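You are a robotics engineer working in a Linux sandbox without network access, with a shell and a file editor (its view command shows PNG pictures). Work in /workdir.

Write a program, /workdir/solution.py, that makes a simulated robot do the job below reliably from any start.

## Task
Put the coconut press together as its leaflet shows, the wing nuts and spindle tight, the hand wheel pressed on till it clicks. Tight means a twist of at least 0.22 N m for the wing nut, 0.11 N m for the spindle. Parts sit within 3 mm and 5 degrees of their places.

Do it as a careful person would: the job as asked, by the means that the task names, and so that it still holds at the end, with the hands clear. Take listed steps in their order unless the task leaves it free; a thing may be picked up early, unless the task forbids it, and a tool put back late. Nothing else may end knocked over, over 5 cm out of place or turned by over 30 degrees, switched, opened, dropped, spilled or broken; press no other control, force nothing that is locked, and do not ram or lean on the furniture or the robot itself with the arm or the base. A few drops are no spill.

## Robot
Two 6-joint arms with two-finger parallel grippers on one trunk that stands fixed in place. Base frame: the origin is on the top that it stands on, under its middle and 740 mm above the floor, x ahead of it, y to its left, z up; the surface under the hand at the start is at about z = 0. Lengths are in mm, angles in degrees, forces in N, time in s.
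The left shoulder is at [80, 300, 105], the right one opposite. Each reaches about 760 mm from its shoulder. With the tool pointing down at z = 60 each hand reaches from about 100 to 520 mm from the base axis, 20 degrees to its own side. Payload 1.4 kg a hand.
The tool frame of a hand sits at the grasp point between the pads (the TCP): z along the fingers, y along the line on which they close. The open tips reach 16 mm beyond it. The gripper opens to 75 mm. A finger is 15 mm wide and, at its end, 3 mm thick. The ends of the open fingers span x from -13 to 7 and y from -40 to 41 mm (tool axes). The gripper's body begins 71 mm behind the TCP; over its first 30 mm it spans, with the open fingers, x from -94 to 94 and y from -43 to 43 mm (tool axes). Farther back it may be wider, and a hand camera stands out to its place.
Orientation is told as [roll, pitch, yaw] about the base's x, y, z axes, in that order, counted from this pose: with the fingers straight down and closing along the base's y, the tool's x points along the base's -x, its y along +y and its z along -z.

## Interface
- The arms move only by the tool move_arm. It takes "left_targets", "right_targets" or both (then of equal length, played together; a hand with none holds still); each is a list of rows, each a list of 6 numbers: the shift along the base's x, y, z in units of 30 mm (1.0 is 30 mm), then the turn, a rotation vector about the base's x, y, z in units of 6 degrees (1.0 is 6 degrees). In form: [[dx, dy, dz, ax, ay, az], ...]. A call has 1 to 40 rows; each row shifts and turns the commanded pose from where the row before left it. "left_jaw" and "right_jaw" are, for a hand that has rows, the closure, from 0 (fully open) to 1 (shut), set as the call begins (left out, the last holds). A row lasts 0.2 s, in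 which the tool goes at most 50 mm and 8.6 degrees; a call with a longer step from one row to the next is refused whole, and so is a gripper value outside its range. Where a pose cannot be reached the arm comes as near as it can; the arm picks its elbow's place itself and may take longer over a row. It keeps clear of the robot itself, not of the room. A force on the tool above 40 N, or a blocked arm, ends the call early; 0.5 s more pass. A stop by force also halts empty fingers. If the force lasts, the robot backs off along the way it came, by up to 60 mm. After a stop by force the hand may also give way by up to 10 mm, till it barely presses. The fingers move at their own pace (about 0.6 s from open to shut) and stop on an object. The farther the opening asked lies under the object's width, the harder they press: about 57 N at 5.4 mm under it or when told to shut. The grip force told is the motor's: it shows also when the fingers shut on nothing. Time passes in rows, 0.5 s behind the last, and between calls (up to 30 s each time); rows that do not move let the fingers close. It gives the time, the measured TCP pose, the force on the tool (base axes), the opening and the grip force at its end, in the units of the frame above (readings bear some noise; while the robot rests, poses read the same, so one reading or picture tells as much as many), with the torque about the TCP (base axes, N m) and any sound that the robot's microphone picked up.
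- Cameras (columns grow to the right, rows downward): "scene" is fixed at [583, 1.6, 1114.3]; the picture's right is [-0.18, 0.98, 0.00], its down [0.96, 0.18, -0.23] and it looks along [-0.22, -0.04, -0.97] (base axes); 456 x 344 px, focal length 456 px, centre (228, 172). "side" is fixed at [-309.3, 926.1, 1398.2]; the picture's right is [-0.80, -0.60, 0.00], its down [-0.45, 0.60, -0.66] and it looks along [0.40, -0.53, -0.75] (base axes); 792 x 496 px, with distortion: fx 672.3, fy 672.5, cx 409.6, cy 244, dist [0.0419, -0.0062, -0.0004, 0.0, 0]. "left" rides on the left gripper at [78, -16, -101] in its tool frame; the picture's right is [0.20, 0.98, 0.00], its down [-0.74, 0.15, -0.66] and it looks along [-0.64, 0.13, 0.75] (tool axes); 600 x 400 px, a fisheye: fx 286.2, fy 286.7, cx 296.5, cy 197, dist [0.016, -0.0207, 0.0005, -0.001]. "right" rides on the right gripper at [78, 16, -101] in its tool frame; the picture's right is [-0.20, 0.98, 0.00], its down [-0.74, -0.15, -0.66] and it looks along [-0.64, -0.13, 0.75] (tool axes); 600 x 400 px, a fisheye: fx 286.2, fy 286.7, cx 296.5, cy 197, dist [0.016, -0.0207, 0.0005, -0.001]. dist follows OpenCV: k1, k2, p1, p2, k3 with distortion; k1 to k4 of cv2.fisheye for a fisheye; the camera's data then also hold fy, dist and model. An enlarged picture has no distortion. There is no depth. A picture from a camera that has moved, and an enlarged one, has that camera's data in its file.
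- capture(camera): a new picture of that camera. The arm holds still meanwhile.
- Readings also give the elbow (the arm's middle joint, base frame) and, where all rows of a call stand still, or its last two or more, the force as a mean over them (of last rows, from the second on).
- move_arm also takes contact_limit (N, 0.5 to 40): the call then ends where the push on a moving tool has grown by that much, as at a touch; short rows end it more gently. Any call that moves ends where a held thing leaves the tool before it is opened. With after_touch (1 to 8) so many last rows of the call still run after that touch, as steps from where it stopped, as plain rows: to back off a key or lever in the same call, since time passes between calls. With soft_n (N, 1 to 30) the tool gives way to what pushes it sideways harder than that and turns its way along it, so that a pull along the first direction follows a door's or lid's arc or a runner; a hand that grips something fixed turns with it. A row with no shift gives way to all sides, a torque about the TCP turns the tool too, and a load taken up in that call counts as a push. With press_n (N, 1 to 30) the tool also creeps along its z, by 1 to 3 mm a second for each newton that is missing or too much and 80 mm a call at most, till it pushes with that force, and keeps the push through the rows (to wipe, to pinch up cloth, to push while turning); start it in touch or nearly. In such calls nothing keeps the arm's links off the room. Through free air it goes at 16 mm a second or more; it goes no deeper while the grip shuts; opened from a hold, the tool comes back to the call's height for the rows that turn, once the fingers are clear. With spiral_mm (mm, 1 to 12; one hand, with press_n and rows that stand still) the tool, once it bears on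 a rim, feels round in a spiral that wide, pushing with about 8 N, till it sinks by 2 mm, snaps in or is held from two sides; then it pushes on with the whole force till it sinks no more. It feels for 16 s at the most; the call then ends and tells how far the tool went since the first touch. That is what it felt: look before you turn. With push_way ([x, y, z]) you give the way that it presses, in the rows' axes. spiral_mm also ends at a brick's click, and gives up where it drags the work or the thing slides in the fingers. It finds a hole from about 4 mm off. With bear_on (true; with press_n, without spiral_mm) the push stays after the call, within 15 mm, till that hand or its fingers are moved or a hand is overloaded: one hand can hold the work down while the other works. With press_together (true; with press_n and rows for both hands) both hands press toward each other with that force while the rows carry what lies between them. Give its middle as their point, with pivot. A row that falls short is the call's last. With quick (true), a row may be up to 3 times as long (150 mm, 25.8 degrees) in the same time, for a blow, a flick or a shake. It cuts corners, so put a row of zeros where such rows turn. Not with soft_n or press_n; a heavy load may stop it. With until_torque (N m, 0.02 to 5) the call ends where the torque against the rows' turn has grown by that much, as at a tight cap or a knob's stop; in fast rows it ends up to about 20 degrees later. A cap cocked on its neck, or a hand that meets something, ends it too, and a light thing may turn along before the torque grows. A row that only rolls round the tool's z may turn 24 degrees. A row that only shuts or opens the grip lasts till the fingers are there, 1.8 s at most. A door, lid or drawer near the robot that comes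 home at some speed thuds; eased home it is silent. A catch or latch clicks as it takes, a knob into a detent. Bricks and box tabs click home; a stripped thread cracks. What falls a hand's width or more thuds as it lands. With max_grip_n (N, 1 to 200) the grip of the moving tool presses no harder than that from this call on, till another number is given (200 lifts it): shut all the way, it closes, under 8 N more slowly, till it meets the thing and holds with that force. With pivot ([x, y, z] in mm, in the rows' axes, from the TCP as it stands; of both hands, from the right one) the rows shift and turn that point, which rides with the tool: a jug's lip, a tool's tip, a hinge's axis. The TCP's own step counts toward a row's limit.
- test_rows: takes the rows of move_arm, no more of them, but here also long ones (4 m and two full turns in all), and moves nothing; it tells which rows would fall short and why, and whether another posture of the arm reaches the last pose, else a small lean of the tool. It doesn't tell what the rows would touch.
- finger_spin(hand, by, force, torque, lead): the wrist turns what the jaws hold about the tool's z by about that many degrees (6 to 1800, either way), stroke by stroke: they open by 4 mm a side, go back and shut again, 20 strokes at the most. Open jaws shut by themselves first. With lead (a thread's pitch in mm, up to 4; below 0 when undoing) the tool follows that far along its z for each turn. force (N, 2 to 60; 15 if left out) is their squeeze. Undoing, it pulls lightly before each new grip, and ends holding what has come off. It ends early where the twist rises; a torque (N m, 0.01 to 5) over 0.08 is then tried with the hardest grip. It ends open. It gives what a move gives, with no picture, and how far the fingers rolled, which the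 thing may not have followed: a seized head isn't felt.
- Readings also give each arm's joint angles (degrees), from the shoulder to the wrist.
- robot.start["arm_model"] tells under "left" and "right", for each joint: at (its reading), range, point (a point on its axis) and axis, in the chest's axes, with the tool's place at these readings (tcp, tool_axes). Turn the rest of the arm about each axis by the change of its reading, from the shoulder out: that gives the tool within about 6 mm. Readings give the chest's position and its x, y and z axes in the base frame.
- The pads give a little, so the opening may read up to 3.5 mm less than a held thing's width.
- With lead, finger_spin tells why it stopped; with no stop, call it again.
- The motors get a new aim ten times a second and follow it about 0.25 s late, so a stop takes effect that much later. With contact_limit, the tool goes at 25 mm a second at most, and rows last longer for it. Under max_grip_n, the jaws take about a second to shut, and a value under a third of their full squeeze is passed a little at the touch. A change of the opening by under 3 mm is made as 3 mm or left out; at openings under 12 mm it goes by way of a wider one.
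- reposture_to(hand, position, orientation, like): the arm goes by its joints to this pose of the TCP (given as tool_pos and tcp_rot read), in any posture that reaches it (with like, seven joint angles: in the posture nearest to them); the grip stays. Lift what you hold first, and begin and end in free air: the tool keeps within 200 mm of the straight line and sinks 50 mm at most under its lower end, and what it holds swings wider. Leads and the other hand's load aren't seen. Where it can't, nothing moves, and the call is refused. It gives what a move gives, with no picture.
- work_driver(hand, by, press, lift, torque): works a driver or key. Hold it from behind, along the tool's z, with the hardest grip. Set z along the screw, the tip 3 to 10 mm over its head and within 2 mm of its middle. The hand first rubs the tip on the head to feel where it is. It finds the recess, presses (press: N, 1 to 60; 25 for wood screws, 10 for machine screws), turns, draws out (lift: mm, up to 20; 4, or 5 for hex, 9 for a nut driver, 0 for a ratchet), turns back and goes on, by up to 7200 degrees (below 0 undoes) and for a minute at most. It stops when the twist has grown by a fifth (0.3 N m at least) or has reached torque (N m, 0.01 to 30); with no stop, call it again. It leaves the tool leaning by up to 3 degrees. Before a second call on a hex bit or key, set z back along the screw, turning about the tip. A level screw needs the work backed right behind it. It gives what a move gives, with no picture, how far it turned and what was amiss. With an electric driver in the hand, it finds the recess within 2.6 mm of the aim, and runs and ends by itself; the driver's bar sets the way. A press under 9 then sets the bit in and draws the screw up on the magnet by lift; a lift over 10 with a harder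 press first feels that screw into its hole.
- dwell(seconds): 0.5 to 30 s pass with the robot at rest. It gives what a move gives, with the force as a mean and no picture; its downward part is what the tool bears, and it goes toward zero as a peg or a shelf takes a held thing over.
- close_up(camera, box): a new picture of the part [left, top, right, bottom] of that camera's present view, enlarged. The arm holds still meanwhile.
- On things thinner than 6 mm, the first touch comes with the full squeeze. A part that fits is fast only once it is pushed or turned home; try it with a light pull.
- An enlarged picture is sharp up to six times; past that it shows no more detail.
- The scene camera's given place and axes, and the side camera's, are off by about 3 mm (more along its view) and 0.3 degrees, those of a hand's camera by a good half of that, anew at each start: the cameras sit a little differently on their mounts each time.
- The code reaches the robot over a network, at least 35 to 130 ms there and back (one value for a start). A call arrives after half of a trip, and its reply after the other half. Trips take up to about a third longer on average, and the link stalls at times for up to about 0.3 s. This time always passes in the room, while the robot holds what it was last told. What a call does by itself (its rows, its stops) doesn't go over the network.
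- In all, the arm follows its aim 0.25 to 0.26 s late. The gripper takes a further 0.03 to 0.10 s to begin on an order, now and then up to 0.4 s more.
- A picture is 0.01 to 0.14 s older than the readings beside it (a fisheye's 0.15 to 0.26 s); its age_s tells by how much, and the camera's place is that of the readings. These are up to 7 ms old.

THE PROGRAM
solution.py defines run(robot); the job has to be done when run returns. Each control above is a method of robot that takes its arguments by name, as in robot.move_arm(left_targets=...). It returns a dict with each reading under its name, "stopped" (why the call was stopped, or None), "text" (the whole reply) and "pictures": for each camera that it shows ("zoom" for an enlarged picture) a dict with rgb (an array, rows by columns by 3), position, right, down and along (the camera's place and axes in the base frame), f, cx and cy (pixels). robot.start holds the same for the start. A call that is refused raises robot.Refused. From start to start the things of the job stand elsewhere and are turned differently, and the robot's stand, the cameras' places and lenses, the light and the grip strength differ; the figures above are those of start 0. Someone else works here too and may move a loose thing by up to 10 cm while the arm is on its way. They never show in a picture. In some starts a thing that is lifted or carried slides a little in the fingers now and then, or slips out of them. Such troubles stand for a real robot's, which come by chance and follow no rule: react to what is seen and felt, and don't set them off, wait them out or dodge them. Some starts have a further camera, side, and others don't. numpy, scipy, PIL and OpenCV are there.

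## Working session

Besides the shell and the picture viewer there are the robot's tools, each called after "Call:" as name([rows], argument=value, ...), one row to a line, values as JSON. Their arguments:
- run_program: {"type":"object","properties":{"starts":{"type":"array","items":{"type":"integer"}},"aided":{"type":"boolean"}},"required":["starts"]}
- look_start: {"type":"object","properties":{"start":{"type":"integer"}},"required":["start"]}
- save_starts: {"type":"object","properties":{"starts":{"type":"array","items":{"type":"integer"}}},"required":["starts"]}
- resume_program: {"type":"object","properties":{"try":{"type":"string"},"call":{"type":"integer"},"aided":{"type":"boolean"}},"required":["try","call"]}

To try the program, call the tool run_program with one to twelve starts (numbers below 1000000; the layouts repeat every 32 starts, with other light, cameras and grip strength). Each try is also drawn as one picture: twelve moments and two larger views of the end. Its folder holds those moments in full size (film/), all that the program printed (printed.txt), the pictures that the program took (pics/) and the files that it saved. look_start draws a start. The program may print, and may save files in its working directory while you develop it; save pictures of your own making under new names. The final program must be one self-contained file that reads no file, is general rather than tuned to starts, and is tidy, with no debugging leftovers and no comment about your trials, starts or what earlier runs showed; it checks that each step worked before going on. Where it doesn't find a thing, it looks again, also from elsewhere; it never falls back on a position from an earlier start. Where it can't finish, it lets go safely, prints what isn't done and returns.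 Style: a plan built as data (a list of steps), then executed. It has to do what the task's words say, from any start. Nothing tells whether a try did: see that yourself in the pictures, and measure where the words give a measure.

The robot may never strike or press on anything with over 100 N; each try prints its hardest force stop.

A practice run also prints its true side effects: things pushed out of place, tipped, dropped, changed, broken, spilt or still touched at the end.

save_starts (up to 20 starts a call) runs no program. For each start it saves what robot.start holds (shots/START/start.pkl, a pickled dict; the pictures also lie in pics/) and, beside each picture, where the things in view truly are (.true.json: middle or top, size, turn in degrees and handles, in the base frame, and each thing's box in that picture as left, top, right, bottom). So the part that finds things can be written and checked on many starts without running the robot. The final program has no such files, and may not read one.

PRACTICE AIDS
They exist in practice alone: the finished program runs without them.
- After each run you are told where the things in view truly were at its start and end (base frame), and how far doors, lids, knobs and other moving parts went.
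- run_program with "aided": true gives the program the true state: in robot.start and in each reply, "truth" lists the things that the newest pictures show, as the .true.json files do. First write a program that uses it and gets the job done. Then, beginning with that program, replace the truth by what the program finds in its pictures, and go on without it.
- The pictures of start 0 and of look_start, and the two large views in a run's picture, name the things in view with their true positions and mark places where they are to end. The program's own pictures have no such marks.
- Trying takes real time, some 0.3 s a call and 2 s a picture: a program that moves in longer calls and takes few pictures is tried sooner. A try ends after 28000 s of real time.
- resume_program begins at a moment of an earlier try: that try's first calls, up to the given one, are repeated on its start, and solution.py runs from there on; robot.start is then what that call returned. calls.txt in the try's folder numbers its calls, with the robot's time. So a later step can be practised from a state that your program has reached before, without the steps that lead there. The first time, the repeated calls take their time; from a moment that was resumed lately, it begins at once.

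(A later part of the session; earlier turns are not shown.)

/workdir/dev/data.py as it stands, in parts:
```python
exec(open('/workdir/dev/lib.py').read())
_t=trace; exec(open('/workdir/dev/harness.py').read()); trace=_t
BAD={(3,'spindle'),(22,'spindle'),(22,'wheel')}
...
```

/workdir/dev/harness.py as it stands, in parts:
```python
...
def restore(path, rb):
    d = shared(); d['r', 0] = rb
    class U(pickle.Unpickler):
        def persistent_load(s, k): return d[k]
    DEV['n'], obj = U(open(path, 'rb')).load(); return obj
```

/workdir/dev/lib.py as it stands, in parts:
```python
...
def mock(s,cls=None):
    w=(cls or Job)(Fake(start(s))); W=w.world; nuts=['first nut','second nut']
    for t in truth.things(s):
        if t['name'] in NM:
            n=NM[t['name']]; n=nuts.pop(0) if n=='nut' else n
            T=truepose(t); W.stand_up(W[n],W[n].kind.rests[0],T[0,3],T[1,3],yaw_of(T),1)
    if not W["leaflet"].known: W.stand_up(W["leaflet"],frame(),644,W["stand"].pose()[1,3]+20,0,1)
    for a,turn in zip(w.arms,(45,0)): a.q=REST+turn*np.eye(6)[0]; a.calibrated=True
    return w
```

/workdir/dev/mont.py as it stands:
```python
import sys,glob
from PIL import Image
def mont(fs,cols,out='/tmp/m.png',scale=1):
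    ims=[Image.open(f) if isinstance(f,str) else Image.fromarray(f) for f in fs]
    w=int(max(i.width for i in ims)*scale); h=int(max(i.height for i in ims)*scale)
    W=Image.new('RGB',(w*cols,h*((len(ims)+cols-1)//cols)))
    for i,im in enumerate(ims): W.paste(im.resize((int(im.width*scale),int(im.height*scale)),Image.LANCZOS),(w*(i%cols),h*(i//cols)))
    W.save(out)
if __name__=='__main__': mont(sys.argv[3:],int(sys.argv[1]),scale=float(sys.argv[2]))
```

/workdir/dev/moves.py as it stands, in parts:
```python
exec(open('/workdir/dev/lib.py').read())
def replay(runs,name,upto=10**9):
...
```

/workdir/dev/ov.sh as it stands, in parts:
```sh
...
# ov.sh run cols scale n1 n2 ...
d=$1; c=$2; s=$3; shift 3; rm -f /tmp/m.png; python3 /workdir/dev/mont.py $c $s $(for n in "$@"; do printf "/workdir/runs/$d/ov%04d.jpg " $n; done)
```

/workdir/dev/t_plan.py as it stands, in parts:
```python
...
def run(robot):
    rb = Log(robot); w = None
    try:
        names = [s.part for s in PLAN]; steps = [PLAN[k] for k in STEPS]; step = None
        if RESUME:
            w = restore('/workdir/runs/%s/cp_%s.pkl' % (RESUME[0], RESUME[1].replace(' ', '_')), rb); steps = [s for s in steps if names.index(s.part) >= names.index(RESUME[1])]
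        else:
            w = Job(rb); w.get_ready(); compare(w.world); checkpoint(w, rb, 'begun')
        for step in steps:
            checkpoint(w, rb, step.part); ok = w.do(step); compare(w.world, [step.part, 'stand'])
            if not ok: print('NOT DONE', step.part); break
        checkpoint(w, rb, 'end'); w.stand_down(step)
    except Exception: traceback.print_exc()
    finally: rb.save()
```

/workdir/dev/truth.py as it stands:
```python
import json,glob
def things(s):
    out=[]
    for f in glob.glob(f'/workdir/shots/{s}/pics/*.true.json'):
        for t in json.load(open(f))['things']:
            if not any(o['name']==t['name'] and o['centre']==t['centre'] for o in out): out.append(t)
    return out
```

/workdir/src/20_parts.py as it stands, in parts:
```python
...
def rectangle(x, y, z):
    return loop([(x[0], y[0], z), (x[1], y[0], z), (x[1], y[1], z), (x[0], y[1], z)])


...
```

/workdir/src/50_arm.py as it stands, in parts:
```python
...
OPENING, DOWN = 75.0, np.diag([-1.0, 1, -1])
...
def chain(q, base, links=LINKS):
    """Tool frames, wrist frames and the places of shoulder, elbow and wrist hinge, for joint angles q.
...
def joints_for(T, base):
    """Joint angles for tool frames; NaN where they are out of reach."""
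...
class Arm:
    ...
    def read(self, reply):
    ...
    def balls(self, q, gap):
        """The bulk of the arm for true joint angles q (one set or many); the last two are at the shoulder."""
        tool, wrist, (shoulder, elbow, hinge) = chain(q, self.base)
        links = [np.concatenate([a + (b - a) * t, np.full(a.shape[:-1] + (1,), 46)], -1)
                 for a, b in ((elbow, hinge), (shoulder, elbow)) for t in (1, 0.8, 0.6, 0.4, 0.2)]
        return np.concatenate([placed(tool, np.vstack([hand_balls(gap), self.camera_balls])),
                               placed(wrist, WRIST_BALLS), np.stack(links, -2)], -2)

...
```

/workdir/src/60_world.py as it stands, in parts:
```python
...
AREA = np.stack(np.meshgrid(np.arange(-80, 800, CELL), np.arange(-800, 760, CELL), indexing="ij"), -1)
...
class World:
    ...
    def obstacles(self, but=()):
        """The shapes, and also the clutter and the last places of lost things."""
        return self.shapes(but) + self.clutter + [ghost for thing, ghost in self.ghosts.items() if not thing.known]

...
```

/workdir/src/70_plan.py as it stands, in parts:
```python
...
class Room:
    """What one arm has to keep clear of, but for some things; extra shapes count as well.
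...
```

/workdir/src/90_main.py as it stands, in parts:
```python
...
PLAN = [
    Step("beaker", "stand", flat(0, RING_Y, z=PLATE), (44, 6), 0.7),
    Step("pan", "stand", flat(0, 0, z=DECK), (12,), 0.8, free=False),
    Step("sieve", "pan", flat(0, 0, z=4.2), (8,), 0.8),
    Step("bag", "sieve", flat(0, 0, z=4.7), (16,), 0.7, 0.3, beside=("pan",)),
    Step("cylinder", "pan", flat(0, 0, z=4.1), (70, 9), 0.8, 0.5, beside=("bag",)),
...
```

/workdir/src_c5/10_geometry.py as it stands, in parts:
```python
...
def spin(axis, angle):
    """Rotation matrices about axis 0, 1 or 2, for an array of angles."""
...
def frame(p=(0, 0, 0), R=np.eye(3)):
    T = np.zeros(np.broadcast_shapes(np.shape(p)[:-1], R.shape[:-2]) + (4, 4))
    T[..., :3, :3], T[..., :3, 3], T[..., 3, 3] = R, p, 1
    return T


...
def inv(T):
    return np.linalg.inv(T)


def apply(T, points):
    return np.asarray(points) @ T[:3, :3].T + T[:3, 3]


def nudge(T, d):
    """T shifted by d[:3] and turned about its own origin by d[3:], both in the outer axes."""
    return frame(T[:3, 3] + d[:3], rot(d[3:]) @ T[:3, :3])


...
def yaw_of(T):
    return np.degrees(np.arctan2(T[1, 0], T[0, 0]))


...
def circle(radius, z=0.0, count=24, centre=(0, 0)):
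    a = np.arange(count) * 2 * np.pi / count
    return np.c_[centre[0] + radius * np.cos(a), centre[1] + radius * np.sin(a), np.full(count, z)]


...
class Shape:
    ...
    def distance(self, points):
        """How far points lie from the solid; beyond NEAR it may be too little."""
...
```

```bash
cd /workdir && grep -v -e ' look ' -e ' around ' -e examine -e ' find ' runs/030_start51/trace.txt | sed -n '/CHECKPOINT pan/,/CHECKPOINT sieve/p;/CHECKPOINT cylinder/,/CHECKPOINT piston/p' | cut -c1-190
```

```text
124 132 CHECKPOINT pan 124
124 132 choose pan stand left 3.17 3 30.00 [389.54 56.40 51.83]
132 151 settle 0 [-0.11 -0.15 -1.77 0.05 -0.22 -0.08]
134 153 settle 0 [-0.72 -0.09 0.73 -0.06 -0.26 0.02]
135 155 gripped pan 3.10 50.50
137 157 hold pan 3.10 51.30 [2.09 2.18 -0.56 0.48 -0.17 2.39]
140 165 hold pan 3.10 51.00 [2.16 2.22 -0.42 0.33 -0.29 2.50]
143 165 relative pan [-1.74 4.10 30.27] 1.29 sd [0.12 0.10 0.14 0.07 0.08 0.08]
145 168 hold pan 3.10 51.20 [2.36 2.20 -0.52 0.38 -0.25 2.57]
148 168 relative pan [0.82 4.69 16.12] 1.15 sd [0.11 0.10 0.15 0.07 0.08 0.07]
151 172 settle 3 [0.45 0.22 0.81 -0.15 0.09 0.04]
152 172 hold pan 3.10 51.20 [2.40 2.29 -0.51 0.30 -0.32 2.55]
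155 172 relative pan [0.08 -0.49 15.64] 0.15 sd [0.11 0.10 0.14 0.07 0.08 0.07]
155 172 settle 0 [0.48 0.05 0.36 -0.12 0.15 0.06]
157 175 hold pan 3.10 50.80 [2.47 2.28 -0.61 0.26 -0.32 2.52]
157 175 gate 12 4.49 [0.10 0.40 2.00] [1.17 1.73]
158 177 down -2.50 -0.49 [1.19 -0.71 5.05] [1.29 2.06]
159 177 hold pan 3.10 50.90 [2.29 2.26 -0.55 0.47 -0.36 2.54]
162 177 relative pan [1.55 1.57 -0.03] 0.17 sd [0.11 0.10 0.15 0.07 0.09 0.07]
167 181 placed pan [0.77 0.88 0.89] [1.48 1.54 0.05] 0.13 in stand [1.48 1.54 52.05]
167 181 cmp stand [363.61 57.46 90.81] err [-2.39 0.46 -0.19] yaw -92.01 -92.00 lean 0.05 0 at 167
167 181 cmp pan [375.32 55.55 61.91] err [-2.68 0.55 -0.09] yaw -91.94 -92.00 lean 0.13 0 at 167
167 181 CHECKPOINT sieve 167
241 248 CHECKPOINT cylinder 241
241 248 choose cylinder pan left 3.17 3 30.00 [390.74 55.71 56.12]
247 256 settle 0 [0.83 0.84 0.68 0.02 -0.16 0.18]
249 258 settle 0 [1.12 0.07 -1.01 -0.00 -0.05 0.03]
250 260 gripped cylinder 2.70 51.20
252 262 hold cylinder 2.70 51.10 [0.79 -0.62 -0.82 -0.20 -0.08 0.17]
255 267 hold cylinder 2.70 51.50 [0.95 -0.69 -0.79 0.05 -0.02 0.44]
258 267 relative cylinder [2.37 -1.13 94.86] 1.38 sd [1.31 0.95 1.33 0.46 0.33 1.48]
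260 270 hold cylinder 2.70 50.70 [1.03 -0.76 -0.79 0.30 -0.01 0.79]
263 270 relative cylinder [2.66 -0.81 72.13] 1.76 sd [0.20 0.25 0.27 0.18 0.13 1.44]
268 276 settle 5 [0.13 0.11 1.03 -0.48 -0.26 -2.49]
269 276 hold cylinder 2.70 51.00 [1.06 -0.80 -0.76 0.62 0.02 1.23]
272 276 relative cylinder [0.27 -1.07 72.87] 0.86 sd [0.17 0.21 0.23 0.14 0.10 1.42]
272 276 settle 0 [0.61 0.18 1.13 -0.41 -0.42 -2.19]
274 280 hold cylinder 2.70 50.80 [1.12 -0.83 -0.80 0.88 0.02 1.66]
274 280 gate 70 62.72 [5.70 -8.00 4.00] [2.99 -1.44]
276 283 hold cylinder 2.70 50.70 [1.09 -0.86 -0.85 0.89 -0.03 1.76]
279 283 relative cylinder [0.91 0.87 13.16] 0.39 sd [0.14 0.17 0.22 0.11 0.09 1.38]
280 285 settle 1 [-0.52 0.31 0.82 0.43 -0.09 -1.45]
281 285 hold cylinder 2.70 50.40 [1.05 -0.90 -0.87 0.88 -0.07 1.81]
284 285 relative cylinder [-0.07 0.46 12.11] 0.64 sd [0.13 0.15 0.19 0.10 0.08 1.36]
284 285 settle 0 [-0.51 -0.08 0.89 0.43 -0.08 -1.55]
286 287 hold cylinder 2.70 51.40 [1.01 -0.90 -0.88 1.01 -0.08 2.04]
286 287 gate 9 3.11 [6.30 -6.00 1.20] [0.52 1.21]
287 289 down -2.50 -0.11 [7.07 -5.09 2.25] [1.51 0.42]
288 289 hold cylinder 2.70 50.90 [1.00 -0.87 -0.94 0.89 -0.02 1.95]
291 289 relative cylinder [1.67 0.27 -0.14] 0.26 sd [0.14 0.16 0.19 0.10 0.08 1.32]
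296 293 placed cylinder [0.96 nan 0.88] [2.90 -0.30 -2.17] 1.57 in stand [3.91 1.03 53.80]
296 293 TROUBLE cylinder the cylinder does not sit right attempt:2314 < do:2326
299 301 cmp stand [363.44 57.99 90.87] err [-2.56 0.99 -0.13] yaw -91.93 -92.00 lean 0.06 0 at 299
299 301 cmp cylinder [391.88 55.00 96.83] err [-2.12 2.00 -3.17] yaw 28.98 -74.00 lean 1.39 0 at 299
299 301 CHECKPOINT piston 299
```

```bash
cd /workdir && cat > dev/off.py <<'E'
# offline: load(run,tag) -> Job from a checkpoint
exec(open('/workdir/dev/lib.py').read()); exec(open('/workdir/dev/harness.py').read())
def trace(*a,**k): pass
def load(run,tag): return restore('/workdir/runs/%s/cp_%s.pkl'%(run,tag.replace(' ','_')),None)
def step_of(n): return [s for s in PLAN if s.part==n][0]
def topview(w,focus=None,half=170,extra=(),arm_q=None,scale=None):
    W=w.world; c=np.array([350,0]) if focus is None else np.array(focus[:2]); half=half if focus is not None else 700
    k=scale or 330/half; n=int(2*half*k); im=np.full((n,n,3),255,np.uint8)
    px=lambda p:(np.c_[(c[1]-np.atleast_2d(p)[:,1]),(c[0]-np.atleast_2d(p)[:,0])]*k+n/2).astype(np.int32)
    for m,col in ((W.top,(235,235,235)),(W.bare,(255,235,215))):
        for u,v in px(AREA[m>0]): cv2.rectangle(im,(int(u-2*k),int(v-2*k)),(int(u+2*k),int(v+2*k)),col,-1)
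    for shape,pose in W.obstacles()+list(extra):
        for piece in shape.pieces: cv2.polylines(im,[cv2.convexHull(px(apply(pose,piece)))],True,(0,0,0),1)
    for n_,t in W.things.items():
        if t.known: cv2.putText(im,n_,tuple(int(v) for v in px(t.pose()[:3,3])[0]),0,.4,(0,0,255),1)
    if arm_q:
        for arm,q,gap in arm_q:
            for b in arm.balls(q,gap): cv2.circle(im,tuple(int(v) for v in px(b[:3])[0]),max(int(b[3]*k),1),(0,150,0),1)
    return im
E
python3 - <<'E'
exec(open('/workdir/dev/off.py').read())
ims=[]
for run,n in (('030_start46','wheel'),('030_start48','spindle'),('030_start49','sieve'),('030_start53','spindle'),('030_start54','first nut'),('030_start55','beaker')):
    w=load(run,n if n!='beaker' else 'end'); t=w.world[n]; im=topview(w,t.pose()[:3,3],170,scale=1.3); cv2.putText(im,run,(5,15),0,.5,(255,0,0),1); ims.append(im)
    print(run,n,t.pose()[:3,3],len(w.world.clutter))
cv2.imwrite('/tmp/m.png',np.vstack([np.hstack(ims[:3]),np.hstack(ims[3:])]))
E
grep -h ' settle ' runs/030_*/trace.txt | awk '{c[$4]++} END{for(k in c) print k,c[k]}' | sort
```

```text
030_start46 wheel [ 151.6  -360.04    0.03] 1
030_start48 spindle [ 371.59 -234.27    6.1 ] 1
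030_start49 sieve [288.55 464.12   0.04] 1
030_start53 spindle [ 328.81 -391.46    6.28] 1
030_start54 first nut [  31.08 -151.62    0.12] 1
030_start55 beaker [ 300.68 -145.88  -22.62] 1
0 863
1 116
2 49
3 28
4 29
5 9
6 26
```

View /tmp/m.png

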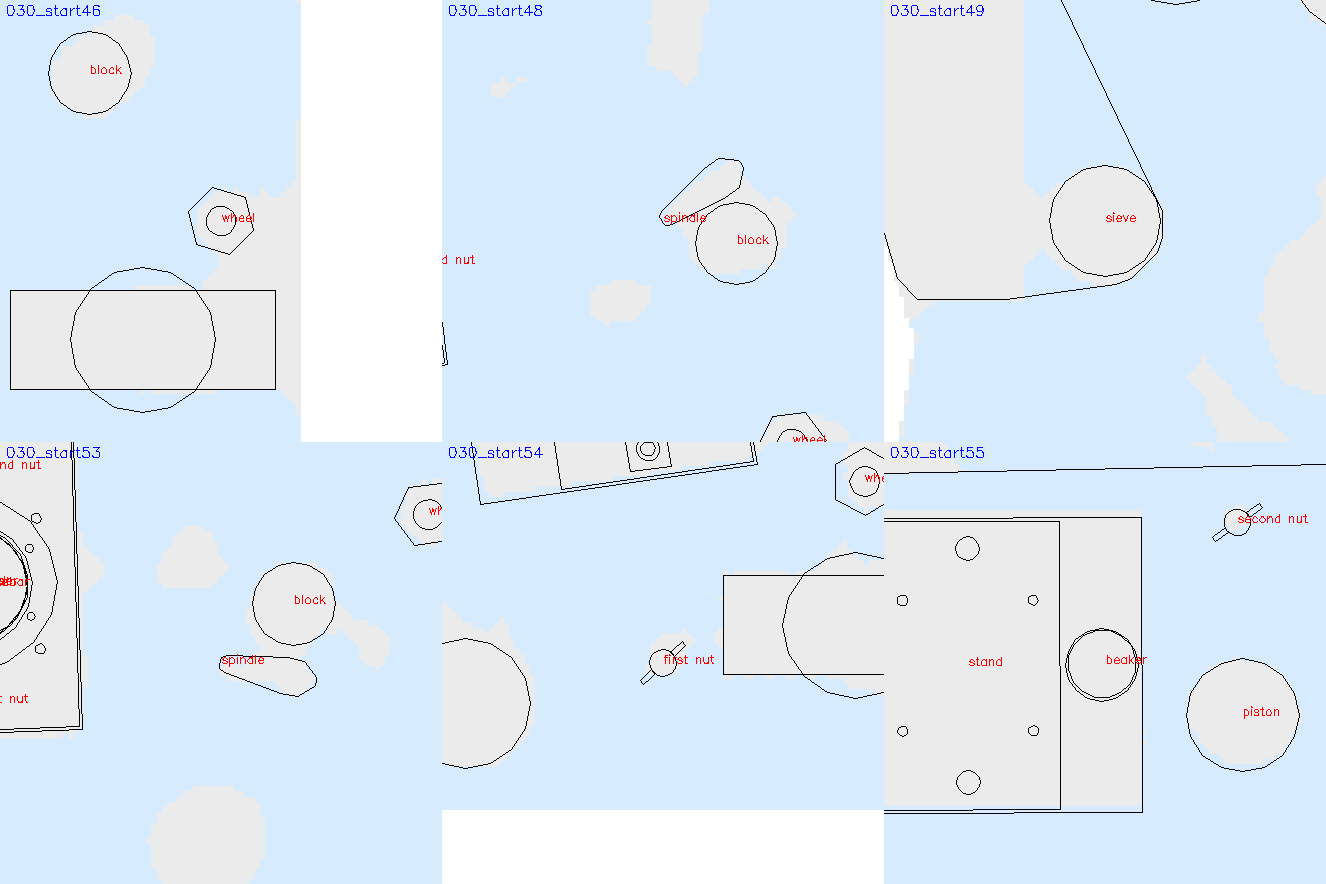

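```bash
cd /workdir && cat > dev/tr.sh <<'E'
#!/bin/bash
# tr.sh run from to [width]: the trace between two patterns, without the looks
grep -v -e ' look ' -e ' around ' -e examine -e ' find ' -e ' cmp ' -e ' stroke ' -e ' twist ' /workdir/runs/$1/trace.txt | sed -n "/$2/,/$3/p" | cut -c1-${4:-150}
E
chmod +x dev/tr.sh; dev/tr.sh 030_start46 'CHECKPOINT wheel' 'CHECKPOINT end' | head -24; echo; dev/tr.sh 030_start54 'CHECKPOINT first' 'CHECKPOINT end' | head -7;  echo; dev/tr.sh 030_start50 'CHECKPOINT spindle' 'gripped' | head -12; echo; dev/tr.sh 030_start53 'CHECKPOINT second' 'gripped' | head -12; grep -e 'beaker' runs/030_start55/trace.txt | head -24 | cut -c1-120
```

```text
999 1522 CHECKPOINT wheel 999
999 1522 choose wheel None right 1.45 54.60 30.00 [240.00 -136.00 0.00]
1009 1542 settle 3 [-1.60 -0.22 -7.96 -0.05 0.30 0.11]
1015 1549 settle 4 [0.76 -0.24 -6.21 0.01 -0.48 0.46]
1015 1549 TROUBLE wheel the fingers do not get round the wheel pick:1932 < carry_out:2049 < take_to_seat:2061 < attempt:2312 < do:2326
1020 1555 choose wheel None right 1.06 54.60 30.00 [256.00 -156.00 0.00]
1029 1569 settle 3 [-6.66 0.37 -2.01 -6.38 0.43 -11.13]
1035 1580 settle 4 [-5.24 1.28 0.34 -5.74 0.56 -10.78]
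1035 1580 TROUBLE wheel the fingers do not get round the wheel pick:1932 < carry_out:2049 < take_to_seat:2061 < attempt:2312 < do:2326
1037 1583 lose wheel [151.35 -359.52]
1039 1602 explore [148.00 -344.00] 0.92 left ['wheel']
1046 1618 TROUBLE wheel no grip takes the wheel to its seat take_to_seat:2066 < attempt:2312 < do:2326
1046 1618 lose wheel [152.15 -360.23]
1048 1641 explore [152.00 -344.00] 0.91 left ['wheel']
1054 1644 choose wheel None right 1.55 54.60 0.00 [268.00 -148.00 0.00]
1065 1671 settle 3 [-12.34 -2.83 -1.59 0.65 0.13 -8.06]
1071 1681 settle 4 [-10.67 -5.38 -2.12 0.81 0.24 -7.19]
1071 1681 TROUBLE wheel the fingers do not get round the wheel pick:1932 < carry_out:2049 < take_to_seat:2061 < attempt:2312 < do:2326
1077 1706 choose wheel None right 1.92 54.60 0.00 [288.00 -144.00 0.00]
1088 1733 settle 3 [-13.19 -10.57 -1.40 1.64 1.25 -10.65]
1094 1746 settle 4 [-9.25 -13.28 0.70 0.29 -0.04 -13.09]
1094 1746 TROUBLE wheel the fingers do not get round the wheel pick:1932 < carry_out:2049 < take_to_seat:2061 < attempt:2312 < do:2326
1102 1770 choose wheel None right 3.18 48.50 0.00 [180.00 -192.00 0.00]
1113 1797 settle 3 [-9.39 -8.77 -2.16 0.55 1.80 -12.76]

487 479 CHECKPOINT first nut 487
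487 479 choose first nut stand right 1.97 20.70 30.00 [195.63 -140.27 168.03]
493 488 settle 0 [0.10 -0.53 -0.34 -0.06 -0.23 0.20]
499 495 settle 4 [-0.01 -7.65 -2.05 -1.30 0.24 0.21]
499 495 TROUBLE first nut the fingers do not get round the first nut pick:1932 < carry_out:2049 < take_to_seat:2067 < attempt:2312 < do:2326
506 505 TROUBLE first nut no grip takes the first nut to its seat take_to_seat:2066 < attempt:2312 < do:2326
509 510 TROUBLE first nut no grip takes the first nut to its seat take_to_seat:2066 < attempt:2312 < do:2326

800 1353 CHECKPOINT spindle 800
800 1353 choose spindle None left 2.83 27.60 50.00 [280.26 456.85 6.44]
807 1363 settle 0 [-1.70 -0.44 0.64 0.07 0.89 0.03]
809 1365 settle 0 [-1.03 0.57 -0.02 -0.19 0.58 0.75]
810 1368 gripped spindle 26.60 55.00

608 776 CHECKPOINT second nut 608
608 776 choose second nut stand right 3.12 20.70 40.00 [478.29 -198.03 167.99]
614 782 settle 0 [-1.12 -1.39 -0.40 -0.00 0.11 -0.30]
620 790 settle 4 [-3.71 -2.65 -2.13 0.47 -0.34 -0.02]
620 790 TROUBLE second nut the fingers do not get round the second nut pick:1932 < carry_out:2049 < take_to_seat:2067 < attempt:2312 < do:2326
627 801 choose second nut stand right 2.92 20.70 40.00 [478.30 -198.04 167.99]
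633 808 settle 0 [-0.00 0.31 -1.71 0.09 -0.33 -0.33]
638 815 settle 3 [-0.76 0.47 0.27 1.42 -0.66 -0.17]
639 817 gripped second nut 19.00 33.20
20 15 find scene beaker 0 []
32 15 examine side beaker 0.17 0.59 296 [683.68 423.04 -0.00] ov0027
33 15 examine side beaker 0.24 0.35 193 [268.96 350.13 -0.00] ov0028
34 15 examine side beaker 0.21 0.25 134 [535.73 461.81 -0.00] ov0029
34 15 find side beaker 0 [0.33 0.30 0.21]
50 41 find scene beaker 0 []
58 41 examine side beaker 0.20 0.41 141 [444.96 -498.51 0.00] ov0049
59 41 examine side beaker 0.34 0.16 83 [342.51 229.87 0.00] ov0050
60 41 examine side beaker 0.00 0.02 0 [551.41 185.28 0.00] ov0051
60 41 find side beaker 0 [0.38 0.38 0.32]
67 57 find scene beaker 0 []
72 57 examine side beaker 0.24 0.74 371 [144.32 -78.51 0.00] ov0059
73 57 examine side beaker 0.10 0.97 321 [529.81 -498.51 0.00] ov0060
73 57 find side beaker 0 [0.45 0.29]
80 70 find scene beaker 0 []
85 70 examine side beaker 0.20 0.20 109 [311.41 288.32 0.00] ov0068
86 70 examine side beaker 0.28 0.30 155 [598.72 399.73 0.00] ov0069
87 70 examine side beaker 0.48 0.10 47 [694.72 244.96 0.00] ov0070
87 70 find side beaker 0 [0.40 0.31 0.25]
119 140 explore [312.00 -68.00] 0.99 right ['crossbar', 'beaker', 'spindle']
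122 140 examine right beaker 0.11 0.45 249 [149.49 -229.28 -0.00] ov0117
122 140 find right beaker 0 [0.26]
125 140 explore [548.00 -260.00] 0.98 None ['crossbar', 'beaker', 'spindle']
125 140 explore [524.00 -44.00] 0.97 None ['crossbar', 'beaker', 'spindle']
```

```bash
cd /workdir && grep -e explore -e TROUBLE -e calibrated runs/030_start55/trace.txt | cut -c1-100 | sed -n '1,40p' | awk '{printf "%s | ", $0; if (NR%2==0) print ""}'; python3 - <<'E'
exec(open('/workdir/dev/off.py').read())
w=load('030_start55','begun'); W=w.world
print(W['leaflet'].pose()[:3,3], yaw_of(W['leaflet'].pose()), Room(W,W.arms[0]).far)
a=cv2.imread('/workdir/runs/030_start55/film/00_0s.png'); b=topview(w,None,scale=.45); h=b.shape[0]
a=cv2.resize(a,None,fx=h/a.shape[0],fy=h/a.shape[0]); cv2.imwrite('/tmp/m.png',np.hstack([a,b]))
E
```

```text
94 86 calibrated left [0.77 0.12 -0.17 1.91 -0.51 -4.44] | 100 89 calibrated left [0.20 0.00 0.62 1.99 -0.44 -4.96] | 
103 104 calibrated right [-0.10 0.18 0.24 1.49 1.98 1.37] | 110 107 calibrated right [-0.03 0.35 0.55 1.64 1.80 1.41] | 
119 140 explore [312.00 -68.00] 0.99 right ['crossbar', 'beaker', 'spindle'] | 125 140 explore [548.00 -260.00] 0.98 None ['crossbar', 'beaker', 'spindle'] | 
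125 140 explore [524.00 -44.00] 0.97 None ['crossbar', 'beaker', 'spindle'] | 127 156 explore [68.00 -316.00] 0.84 left ['crossbar', 'beaker', 'spindle'] | 
132 156 explore [516.00 -156.00] 0.80 None ['crossbar', 'beaker', 'spindle'] | 134 174 explore [64.00 300.00] 0.80 right ['crossbar', 'beaker', 'spindle'] | 
137 181 explore [400.00 -20.00] 0.72 right ['crossbar', 'beaker', 'spindle'] | 142 186 explore [236.00 -112.00] 0.67 right ['crossbar', 'beaker', 'spindle'] | 
151 196 explore [608.00 -328.00] 0.65 right ['crossbar', 'beaker', 'spindle'] | 154 203 explore [0.00 0.00] 0.61 right ['crossbar', 'beaker', 'spindle'] | 
161 218 explore [572.00 32.00] 0.61 left ['crossbar', 'beaker', 'spindle'] | 165 233 explore [376.00 -132.00] 0.56 right ['crossbar', 'beaker', 'spindle'] | 
172 239 explore [244.00 -12.00] 0.51 right ['crossbar', 'beaker', 'spindle'] | 179 239 explore [56.00 392.00] 0.46 None ['crossbar', 'beaker', 'spindle'] | 
180 248 explore [492.00 -304.00] 0.43 right ['crossbar', 'beaker', 'spindle'] | 185 262 explore [480.00 316.00] 0.43 left ['crossbar', 'beaker', 'spindle'] | 
191 262 explore [40.00 -436.00] 0.40 None ['crossbar', 'beaker', 'spindle'] | 192 272 explore [60.00 -236.00] 0.37 left ['crossbar', 'beaker', 'spindle'] | 
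200 279 explore [480.00 28.00] 0.36 left ['crossbar', 'beaker', 'spindle'] | 205 279 explore [572.00 -128.00] 0.36 None ['crossbar', 'beaker', 'spindle'] | 
207 296 explore [56.00 228.00] 0.32 right ['crossbar', 'beaker', 'spindle'] | 210 302 explore [260.00 -264.00] 0.29 right ['crossbar', 'beaker', 'spindle'] | 
217 317 explore [136.00 520.00] 0.29 left ['crossbar', 'beaker', 'spindle'] | 225 333 explore [268.00 -456.00] 0.27 right ['crossbar', 'beaker', 'spindle'] | 
282 390 explore [304.00 -332.00] 0.36 right ['crossbar', 'beaker', 'spindle'] | 289 396 explore [460.00 -96.00] 0.35 right ['crossbar', 'beaker', 'spindle'] | 
299 411 explore [180.00 384.00] 0.32 left ['crossbar', 'beaker', 'spindle'] | 302 411 explore [584.00 -224.00] 0.32 None ['crossbar', 'beaker', 'spindle'] | 
304 426 explore [320.00 -16.00] 0.32 right ['crossbar', 'beaker', 'spindle'] | 312 444 explore [604.00 324.00] 0.30 left ['crossbar', 'beaker', 'spindle'] | 
322 461 explore [48.00 248.00] 0.30 right ['crossbar', 'beaker', 'spindle'] | 328 461 explore [32.00 -348.00] 0.29 None ['crossbar', 'beaker', 'spindle'] | 
328 461 explore [576.00 -32.00] 0.29 None ['crossbar', 'beaker', 'spindle'] | 329 470 explore [652.00 -360.00] 0.29 right ['crossbar', 'beaker', 'spindle'] | 
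336 479 explore [288.00 -132.00] 0.28 right ['crossbar', 'beaker', 'spindle'] | 344 489 explore [20.00 -472.00] 0.27 right ['crossbar', 'beaker', 'spindle'] | 
[ 545.35 -140.38   -0.  ] -178.8875259065595 754.0
```

View /tmp/m.png

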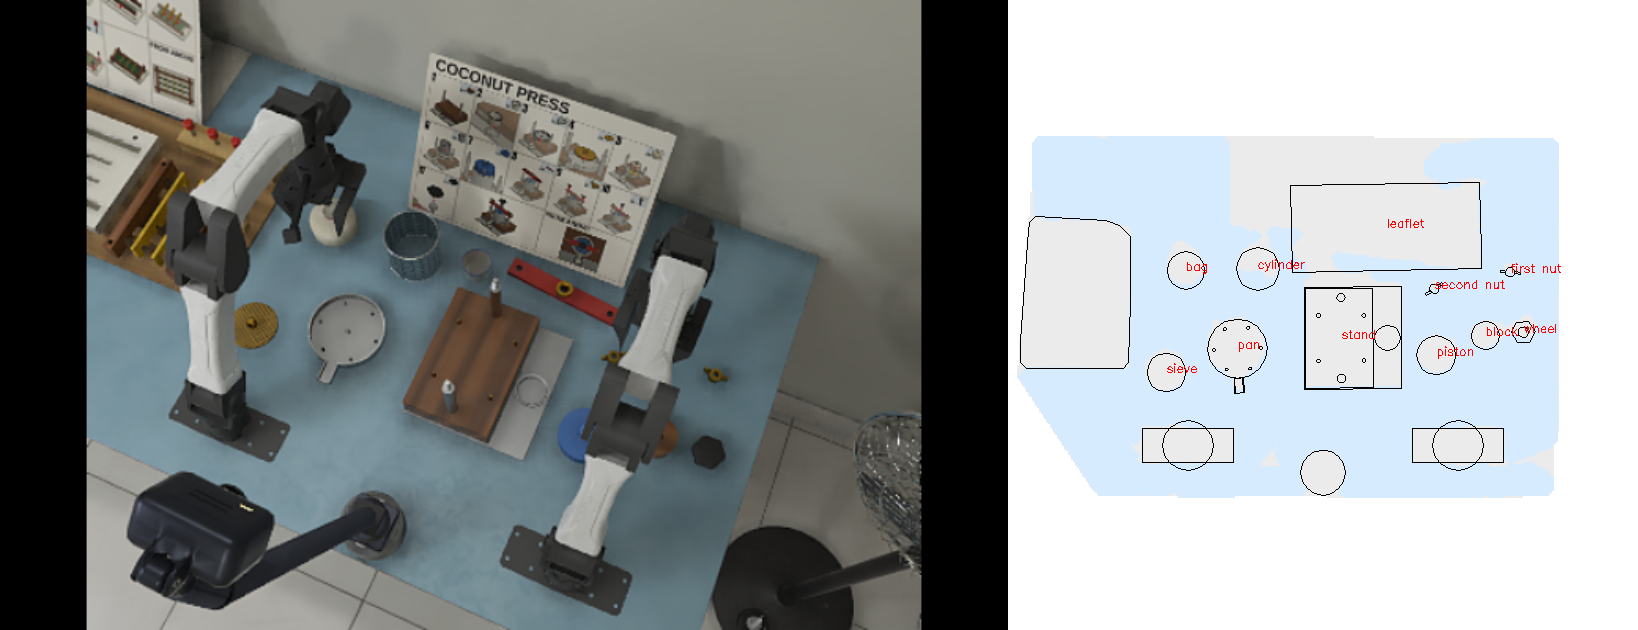

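```bash
cd /workdir && for d in runs/030_* ; do echo -n "${d: -2} "; grep -e 'examine.* leaflet' -e 'find .* leaflet' -e 'cmp leaflet' $d/trace.txt | head -5| sed 's/ ov[0-9]*//; s/^[0-9]* [0-9]* //; s/leaflet//; s/examine scene/ex/; s/ lean.*//' | tr '\n' '|' | cut -c1-250; echo; done; sed -n '/^def make_leaflet/,/^def /p;/^class Kind/,/^KINDS/p' src/20_parts.py; sed -n '/^class Fit/,$p' src/30_view.py
```

```text
44 ex  0.98 0.97 227 [590.29 28.57 0.00]|ex  0.57 0.93 206 [583.43 -122.29 -2.00]|ex  0.55 0.89 204 [580.00 201.14 4.00]|find scene  0.66 [0.69 0.46 0.46]|cmp  [590.30 22.95 131.86] err [-3.70 -2.05 -1.14] yaw 0.08 -90.00|

45 ex  0.99 0.79 178 [544.00 -73.71 -0.00]|ex  0.41 0.81 167 [537.14 156.00 172.00]|find scene  0.67 [0.69 0.51]|cmp  [541.80 -75.49 132.01] err [-2.20 -0.49 -0.99] yaw -0.08 -90.00|

46 ex  0.47 0.76 176 [467.43 91.43 -46.00]|ex  0.39 0.71 186 [559.43 196.00 16.00]|ex  0.25 0.97 127 [530.86 -60.00 -160.00]|find scene  0 [0.53 0.45 0.42]|ex  0.43 1.00 99 [467.43 32.00 146.00]|

47 ex  0.75 0.83 204 [594.86 81.14 0.00]|ex  0.77 0.75 260 [594.29 -65.14 3.00]|find scene  0.38 [0.67 0.51]|cmp  [588.08 77.67 131.57] err [-5.92 52.67 -1.43] yaw -0.12 -90.00|

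48 ex  1.00 0.91 312 [645.71 81.14 -0.00]|ex  0.63 1.00 233 [646.29 263.43 177.00]|find scene  0.81 [0.81 0.57]|cmp  [641.41 75.37 131.91] err [-2.59 0.37 -1.09] yaw -0.01 -90.00|

49 ex  1.00 0.86 245 [645.71 74.86 -0.00]|find scene  0.78 [0.79]|cmp  [642.84 71.86 131.77] err [-1.16 -3.14 -1.23] yaw -0.37 -90.00|

50 ex  1.00 0.82 258 [598.86 122.29 -1.00]|ex  0.66 0.57 232 [596.57 254.29 1.00]|ex  0.64 0.92 197 [599.43 -78.86 180.00]|find scene  0.69 [0.69 0.47 0.46]|cmp  [593.18 124.61 131.77] err [-0.82 -0.39 -1.23] yaw 0.08 -90.00|

51 ex  1.00 0.63 268 [645.71 76.57 0.00]|ex  0.89 0.74 127 [634.29 -110.86 178.00]|ex  0.84 0.88 101 [635.43 264.00 -179.00]|find scene  0.76 [0.76 0.54 0.53]|cmp  [640.47 76.18 132.00] err [-3.53 1.18 -1.00] yaw 0.17 -90.00|

52 ex  0.76 0.59 228 [593.71 -89.14 -1.00]|ex  0.70 0.75 279 [592.57 65.71 1.00]|find scene  0.39 [0.68 0.52]|cmp  [595.32 -87.23 131.82] err [1.32 -62.23 -1.18] yaw -0.05 -90.00|

53 ex  0.98 0.99 256 [641.71 -124.57 -1.00]|ex  0.74 1.00 192 [638.29 -261.71 180.00]|ex  0.68 0.88 113 [641.71 67.43 179.00]|find scene  0.70 [0.74 0.51 0.48]|cmp  [644.00 -122.20 131.57] err [-0.00 2.80 -1.43] yaw -0.14 -90.00|

54 ex  0.74 0.78 259 [546.29 -144.00 -1.00]|ex  0.49 0.83 271 [436.57 8.00 -0.00]|ex  0.39 0.78 185 [379.43 78.29 -8.00]|find scene  0.30 [0.53 0.52 0.39]|cmp  [537.46 -142.57 131.55] err [-6.54 -67.57 -1.45] yaw -0.10 -90.00|

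55 ex  0.58 1.00 250 [631.43 -12.57 -8.00]|ex  0.65 0.72 141 [547.43 -128.00 -179.00]|ex  0.62 0.67 294 [644.00 124.57 1.00]|find scene  0.20 [0.51 0.48 0.46]|cmp  [545.36 -140.38 131.50] err [-93.64 -135.38 -1.50] yaw -178.89 -90.00|

def make_leaflet():
    """A board that leans back along x."""
    face = [(-96, -210, 3), (-96, 210, 3), (56, 210, 263), (56, -210, 263)]
    return Shape([], [face + [(x, y, z) for x, z in ((96, 0), (62, 260)) for y in (-210, 210)]], [loop(face)])


class Kind:
class Kind:
    """What a part looks like and how it may lie.
    """What a part looks like and how it may lie.


    colours: points in the part with the colour that they show;
    colours: points in the part with the colour that they show;
    fold: how often it repeats in a turn about its z (0 for a round part);
    fold: how often it repeats in a turn about its z (0 for a round part);
    rests: the turns from upright in which it can lie on the table.
    rests: the turns from upright in which it can lie on the table.
    """
    """


    def __init__(self, shape, colours, fold=0, rests=((0, 0, 0),)):
    def __init__(self, shape, colours, fold=0, rests=((0, 0, 0),)):
        self.shape, self.fold = shape, fold
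        self.shape, self.fold = shape, fold
        self.colours = [(name, np.array(points, float)) for name, points in colours.items()]
        self.colours = [(name, np.array(points, float)) for name, points in colours.items()]
        self.rests = [self._resting(rot(turn)) for turn in rests]
        self.rests = [self._resting(rot(turn)) for turn in rests]


    def _resting(self, R):
    def _resting(self, R):
        middle = R @ [0, 0, self.shape.centre[2]]
        middle = R @ [0, 0, self.shape.centre[2]]
        return frame((-middle[0], -middle[1], -(self.shape.corners @ R[2]).min()), R)
        return frame((-middle[0], -middle[1], -(self.shape.corners @ R[2]).min()), R)


    def marks(self, rest):
    def marks(self, rest):
        """The coloured points of the part lying at rest, and points of the table around it."""
        """The coloured points of the part lying at rest, and points of the table around it."""
        marks = [(name, apply(rest, points)) for name, points in self.colours]
        marks = [(name, apply(rest, points)) for name, points in self.colours]
        if all(name != "table" for name, _ in marks):
        if all(name != "table" for name, _ in marks):
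            z = marks[0][1][:, 2].mean()
            z = marks[0][1][:, 2].mean()
            foot, ways = apply(rest, self.shape.corners)[:, :2], circle(1, 0, 16)[:, :2]
            foot, ways = apply(rest, self.shape.corners)[:, :2], circle(1, 0, 16)[:, :2]
            foot = foot[(ways @ foot.T).argmax(1)] + (6 + z / 2) * ways
            foot = foot[(ways @ foot.T).argmax(1)] + (6 + z / 2) * ways
            foot = np.vstack([foot, foot[:1]])
            foot = np.vstack([foot, foot[:1]])
            run = np.r_[0, np.cumsum(np.linalg.norm(np.diff(foot, axis=0), axis=1))]
            run = np.r_[0, np.cumsum(np.linalg.norm(np.diff(foot, axis=0), axis=1))]
            at = np.arange(16) / 16 * run[-1]
            at = np.arange(16) / 16 * run[-1]
            marks.append(("table", np.c_[np.interp(at, run, foot[:, 0]), np.interp(at, run, foot[:, 1]), [z] * 16]))
            marks.append(("table", np.c_[np.interp(at, run, foot[:, 0]), np.interp(at, run, foot[:, 1]), [z] * 16]))
        return marks
        return marks


    def period(self, rest):
    def period(self, rest):
        """The turn on the table after which it looks the same (0: any)."""
        """The turn on the table after which it looks the same (0: any)."""
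        return 360 if rest[2, 2] ** 2 < 0.99 else 360 / self.fold if self.fold else 0
        return 360 if rest[2, 2] ** 2 < 0.99 else 360 / self.fold if self.fold else 0




def rings(*sizes):
def rings(*sizes):
    return np.vstack([circle(r, z, 8) for r, z in sizes])


KINDS = {
class Fit:
    """Shapes that belong together, laid on the edges of a picture.

    pose is their frame in the camera's; spread is its covariance before the picture was seen.
    """
    MODEL_ERROR = 0.25

    def __init__(self, view, members, pose, screen):
        self.view, self.members, self.pose, self.screen = view, members, pose, screen
        self.count, self.match, self.H, self.pull = 0, 0.0, np.zeros((6, 6)), np.zeros(6)
        self.share = 0.0                            # how much of the first shape is in sight

    def visible(self, view, pose, spacing=3.0):
        placed = [(shape, pose @ offset) for shape, offset in self.members]
        found = []
        for k, (shape, where) in enumerate(placed):
            points, normals, edge = view.edges_of(shape, where, spacing)
            keep = ~Screen(placed[:k] + placed[k + 1:], np.zeros((0, 4))).hides(points)
            found.append((points[keep], normals[keep], edge[keep] + 1000 * k))
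        points, normals, edge = (np.concatenate(column) for column in zip(*found))
        keep = ~self.screen.hides(points)
        self.share = keep.sum() / max(len(keep), 1) * view.shows(apply(pose, self.members[0][0].corners), 0).mean()
        return points[keep], normals[keep], edge[keep]

    def rank(self, poses, shifts):
        """The poses, each under the shift that suits it best, from the best match to the worst."""
        size = self.members[0][0].radius * self.view.f[0] / np.linalg.norm(self.pose[:3, 3])
        view, found = self.view.halved(int(np.log2(max(size / 36, 1)))), []
        for pose in poses:
            points, normals, _ = self.visible(view, pose)
            if len(points) > 8:
                scores = view.score(view.project(points + shifts[:, None]), normals) / (1 + 15 / len(points))
                found.append((scores.max(), shifted(pose, shifts[scores.argmax()])))
        return [pose for _, pose in sorted(found, key=lambda entry: -entry[0])]

    def search(self, spread):
        """Try many poses at random, from coarse to fine."""
        values, vectors = np.linalg.eigh(spread)
        root, random = vectors * np.sqrt(values.clip(0)), np.random.default_rng(0)
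        points, normals, _ = self.visible(self.view, self.pose, 8)
        if len(points) < 5:
            return
        motion = np.einsum("ni,nij->nj", normals, self.view.motion(points, self.pose[:3, 3]))
        wobble, taken = np.sqrt(((motion @ root) ** 2).sum(1).mean()), np.zeros(6)
        extent = np.ptp(self.view.project(points), axis=0).max()
        share = 1.0
        while share * wobble > 1.2:
            view = self.view.halved(int(np.log2(max(min(share * wobble / 2.5, extent / 50), 1))))
            points, normals, _ = self.visible(view, self.pose)
            if len(points) < 5:
                return
            pick = random.permutation(len(points))[:260]
            points, normals = points[pick].astype(np.float32), normals[pick]
            tries = random.normal(size=(2400 if share == 1 else 1000, 6)) * 1.2 * share
            tries[0] = 0
            moves = np.einsum("nij,kj->kni", view.motion(points, self.pose[:3, 3]), tries @ root.T, optimize=True)
            scores = view.score(view.project(points) + moves, normals)
            scores = (scores + 0.01) * np.exp(-((tries + taken) ** 2).sum(1) / 120)
            step = tries[scores.argmax()]
            self.pose, taken, share = nudge(self.pose, root @ step), taken + step, share / 2.5

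    def refine(self, spread):
        """Least squares on the nearest edges; each edge may lie a little off the model."""
        view, prior, start = self.view, np.linalg.inv(spread + 1e-4 * np.eye(6)), self.pose
        for round_, reach in enumerate((3, 2.2, 1.6, 1.4)):
            if round_ % 2 == 0:
                points, normals, edge = self.visible(view, self.pose)
                if len(points) < 12:
                    return
                local, edge = apply(inv(self.pose), points), np.unique(edge, return_inverse=True)[1]
            points = apply(self.pose, local)
            offset, clear = view.find_edges(view.project(points), normals, reach)
            A = np.einsum("ni,nij->nj", normals, view.motion(points, self.pose[:3, 3]))
            weight = clear / (1 + (offset / reach) ** 2) ** 2
            play = self.MODEL_ERROR * view.f[0] / np.linalg.norm(self.pose[:3, 3]) + 0.15
            sums = np.zeros((edge.max() + 1, 8))
            np.add.at(sums, edge, weight[:, None] * np.c_[A, offset, np.ones(len(A))])
            shared = sums[:, :6].T / (sums[:, 7] + play ** -2)
            self.H = A.T @ (weight[:, None] * A) - shared @ sums[:, :6]
            self.pull = A.T @ (weight * offset) - shared @ sums[:, 6]
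            step = np.linalg.solve(self.H + prior, self.pull + prior @ between(self.pose, start))
            self.pose, self.pull = nudge(self.pose, step), self.pull - self.H @ step
        self.count = len(points)
        self.match = np.mean(clear * (np.abs(offset - A @ step) < 0.9 + play))

    def surprise(self, pose, spread):
        """The squared distance of the fit from an expected pose, in standard deviations."""
        pull = self.H @ between(pose, self.pose) + self.pull
        return pull @ np.linalg.solve(self.H + self.H @ spread @ self.H + 1e-3 * np.eye(6), pull)
```

```bash
cd /workdir && cat > dev/bend.py <<'E'
# commanded pose vs measured pose for all calls of a run (between stops), with clearance of the aim to the robot's own body
exec(open('/workdir/dev/off.py').read())
def history(run):
    mv=pickle.load(open(f'/workdir/runs/{run}/moves.pkl','rb')); w=load(run,'begun'); out=[]
    for arm in w.arms:
        nm=arm.name; pose=lambda r:frame(r[nm+'_tool_pos'],spin(2,r[nm+'_tcp_rot'][2])@spin(1,r[nm+'_tcp_rot'][1])@spin(0,r[nm+'_tcp_rot'][0])@DOWN)
        C=None
        for n,f,k,r in mv:
            if f!='move_arm': continue
            rows=k.get(nm+'_targets')
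            if C is None:
                if rows is None: C=pose(r)
                continue
            for row in rows or (): C=nudge(C,np.array(row)*[30,30,30,6,6,6])
            if r['stopped']: C=pose(r); continue
            if rows: out.append((run,n,nm,joints_for(C,arm.base),joints_for(pose(r),arm.base),r[nm+'_finger_gap'],r['text'],np.array(r[nm+'_force'])))
    return w,out
E
python3 - <<'E'
exec(open('/workdir/dev/bend.py').read())
for run,ns in (('030_start46',(1005,1006,1009,1011,1015,1025,1029,1035,1061,1065,1071,1088,1094,1113)),('030_start54',(493,494,496,499))):
    w,h=history(run)
    for _,n,nm,a,q,gap,text,F in h:
        if n in ns:
            arm=w.arms[nm=='right']; b=arm.balls(q,gap); 
            cl=[]
            for shape,pose in w.world.fixtures:
                d=shape.distance(apply(inv(pose),b[:-10,:3]))-b[:-10,3]; cl.append((d.min(),d.argmin()))
            c=min(cl); T,wr,_=chain(q,arm.base)
            print(n,nm,q.round(0),'aim-q',(a-q).round(1),'clear %.0f'%c[0],cl.index(c),apply(inv(T),b[c[1],:3]).round(0),'r %.0f'%np.linalg.norm(wr[:2,3]-arm.base[:2]),[l for l in text.split('\n') if not l.startswith(('left','right','chest','time'))])
E
```

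```text
1005 right [  9.  -4. 138.  74.  17. -35.] aim-q [ 0.6  1.5  2.4 -3.8 -1.2 -1. ] clear 14 1 [  0.  44. -46.] r 185 ['head pan, tilt: [7.1, 53.7]']
1009 right [  9.  -4. 138.  74.  17. -34.] aim-q [ 0.5  2.   2.4 -3.8 -1.1 -1.1] clear 15 1 [  0.  44. -46.] r 186 ['head pan, tilt: [7.1, 53.7]']
1015 right [  8.  -1. 141.  69.  17. -34.] aim-q [-0.2  1.6  2.7 -4.5 -1.  -1.7] clear 14 1 [  0.  44. -46.] r 185 ['head pan, tilt: [7.1, 53.7]']
1025 right [-20.  10. 126.  78.   3. -18.] aim-q [-4.1 -0.4  3.8 -4.5  3.   9.1] clear 43 1 [  5. -37.  14.] r 239 ['head pan, tilt: [7.1, 53.7]']
1029 right [-20.  10. 126.  78.   3. -19.] aim-q [-4.3 -1.9  3.5 -4.4  2.6  8.9] clear 43 1 [  5. -37.  14.] r 239 ['head pan, tilt: [7.1, 53.7]']
1035 right [-21.  12. 129.  73.   4. -19.] aim-q [-4.3 -2.3  3.7 -4.5  2.7  8.7] clear 41 1 [  5. -37.  14.] r 236 ['head pan, tilt: [7.1, 53.7]']
1061 right [-37. -25. 142.  65.   1.  28.] aim-q [-8.1 -3.9  5.2 -1.7 -0.9  1.3] clear 18 1 [  85.   17. -109.] r 151 ['head pan, tilt: [7.1, 53.7]']
1065 right [-36. -25. 142.  66.   1.  28.] aim-q [-8.  -3.8  5.1  0.3 -0.7  1.3] clear 20 1 [  85.   17. -109.] r 151 ['head pan, tilt: [7.1, 53.7]']
1071 right [-36. -25. 146.  61.   1.  30.] aim-q [-8.2 -4.1  5.2  0.4 -0.8  1.3] clear 12 1 [  85.   17. -109.] r 147 ['head pan, tilt: [7.1, 53.7]']
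1088 right [-29. -26. 142.  65.   1.  43.] aim-q [-10.1  -4.5   5.6   2.1  -1.    3.3] clear 19 1 [ -3. -47. -60.] r 149 ['head pan, tilt: [7.1, 53.7]']
1094 right [-29. -23. 146.  60.   1.  41.] aim-q [-11.5  -4.3   5.3   2.2  -1.    4.5] clear 18 1 [ -3. -47. -60.] r 151 ['head pan, tilt: [7.1, 53.7]']
1113 right [-21. -17. 137.  61.   0.  26.] aim-q [-8.1 -3.3  6.4  1.9 -0.7  7.9] clear 33 1 [  85.   17. -109.] r 184 ['head pan, tilt: [7.1, 53.7]']
494 right [ 86. -39. 153.  46. -27. -56.] aim-q [ 0.9  0.6  1.7 -0.9  1.6  0.8] clear 22 1 [  85.   18. -109.] r 126 []
496 right [ 86. -39. 153.  46. -27. -56.] aim-q [ 0.9  1.2  1.5  2.2  1.6 -1.3] clear 22 1 [  85.   18. -109.] r 126 []
499 right [ 86. -39. 153.  46. -27. -56.] aim-q [ 0.   0.8  1.4  3.   1.7 -1.4] clear 24 1 [  85.   18. -109.] r 127 []
```

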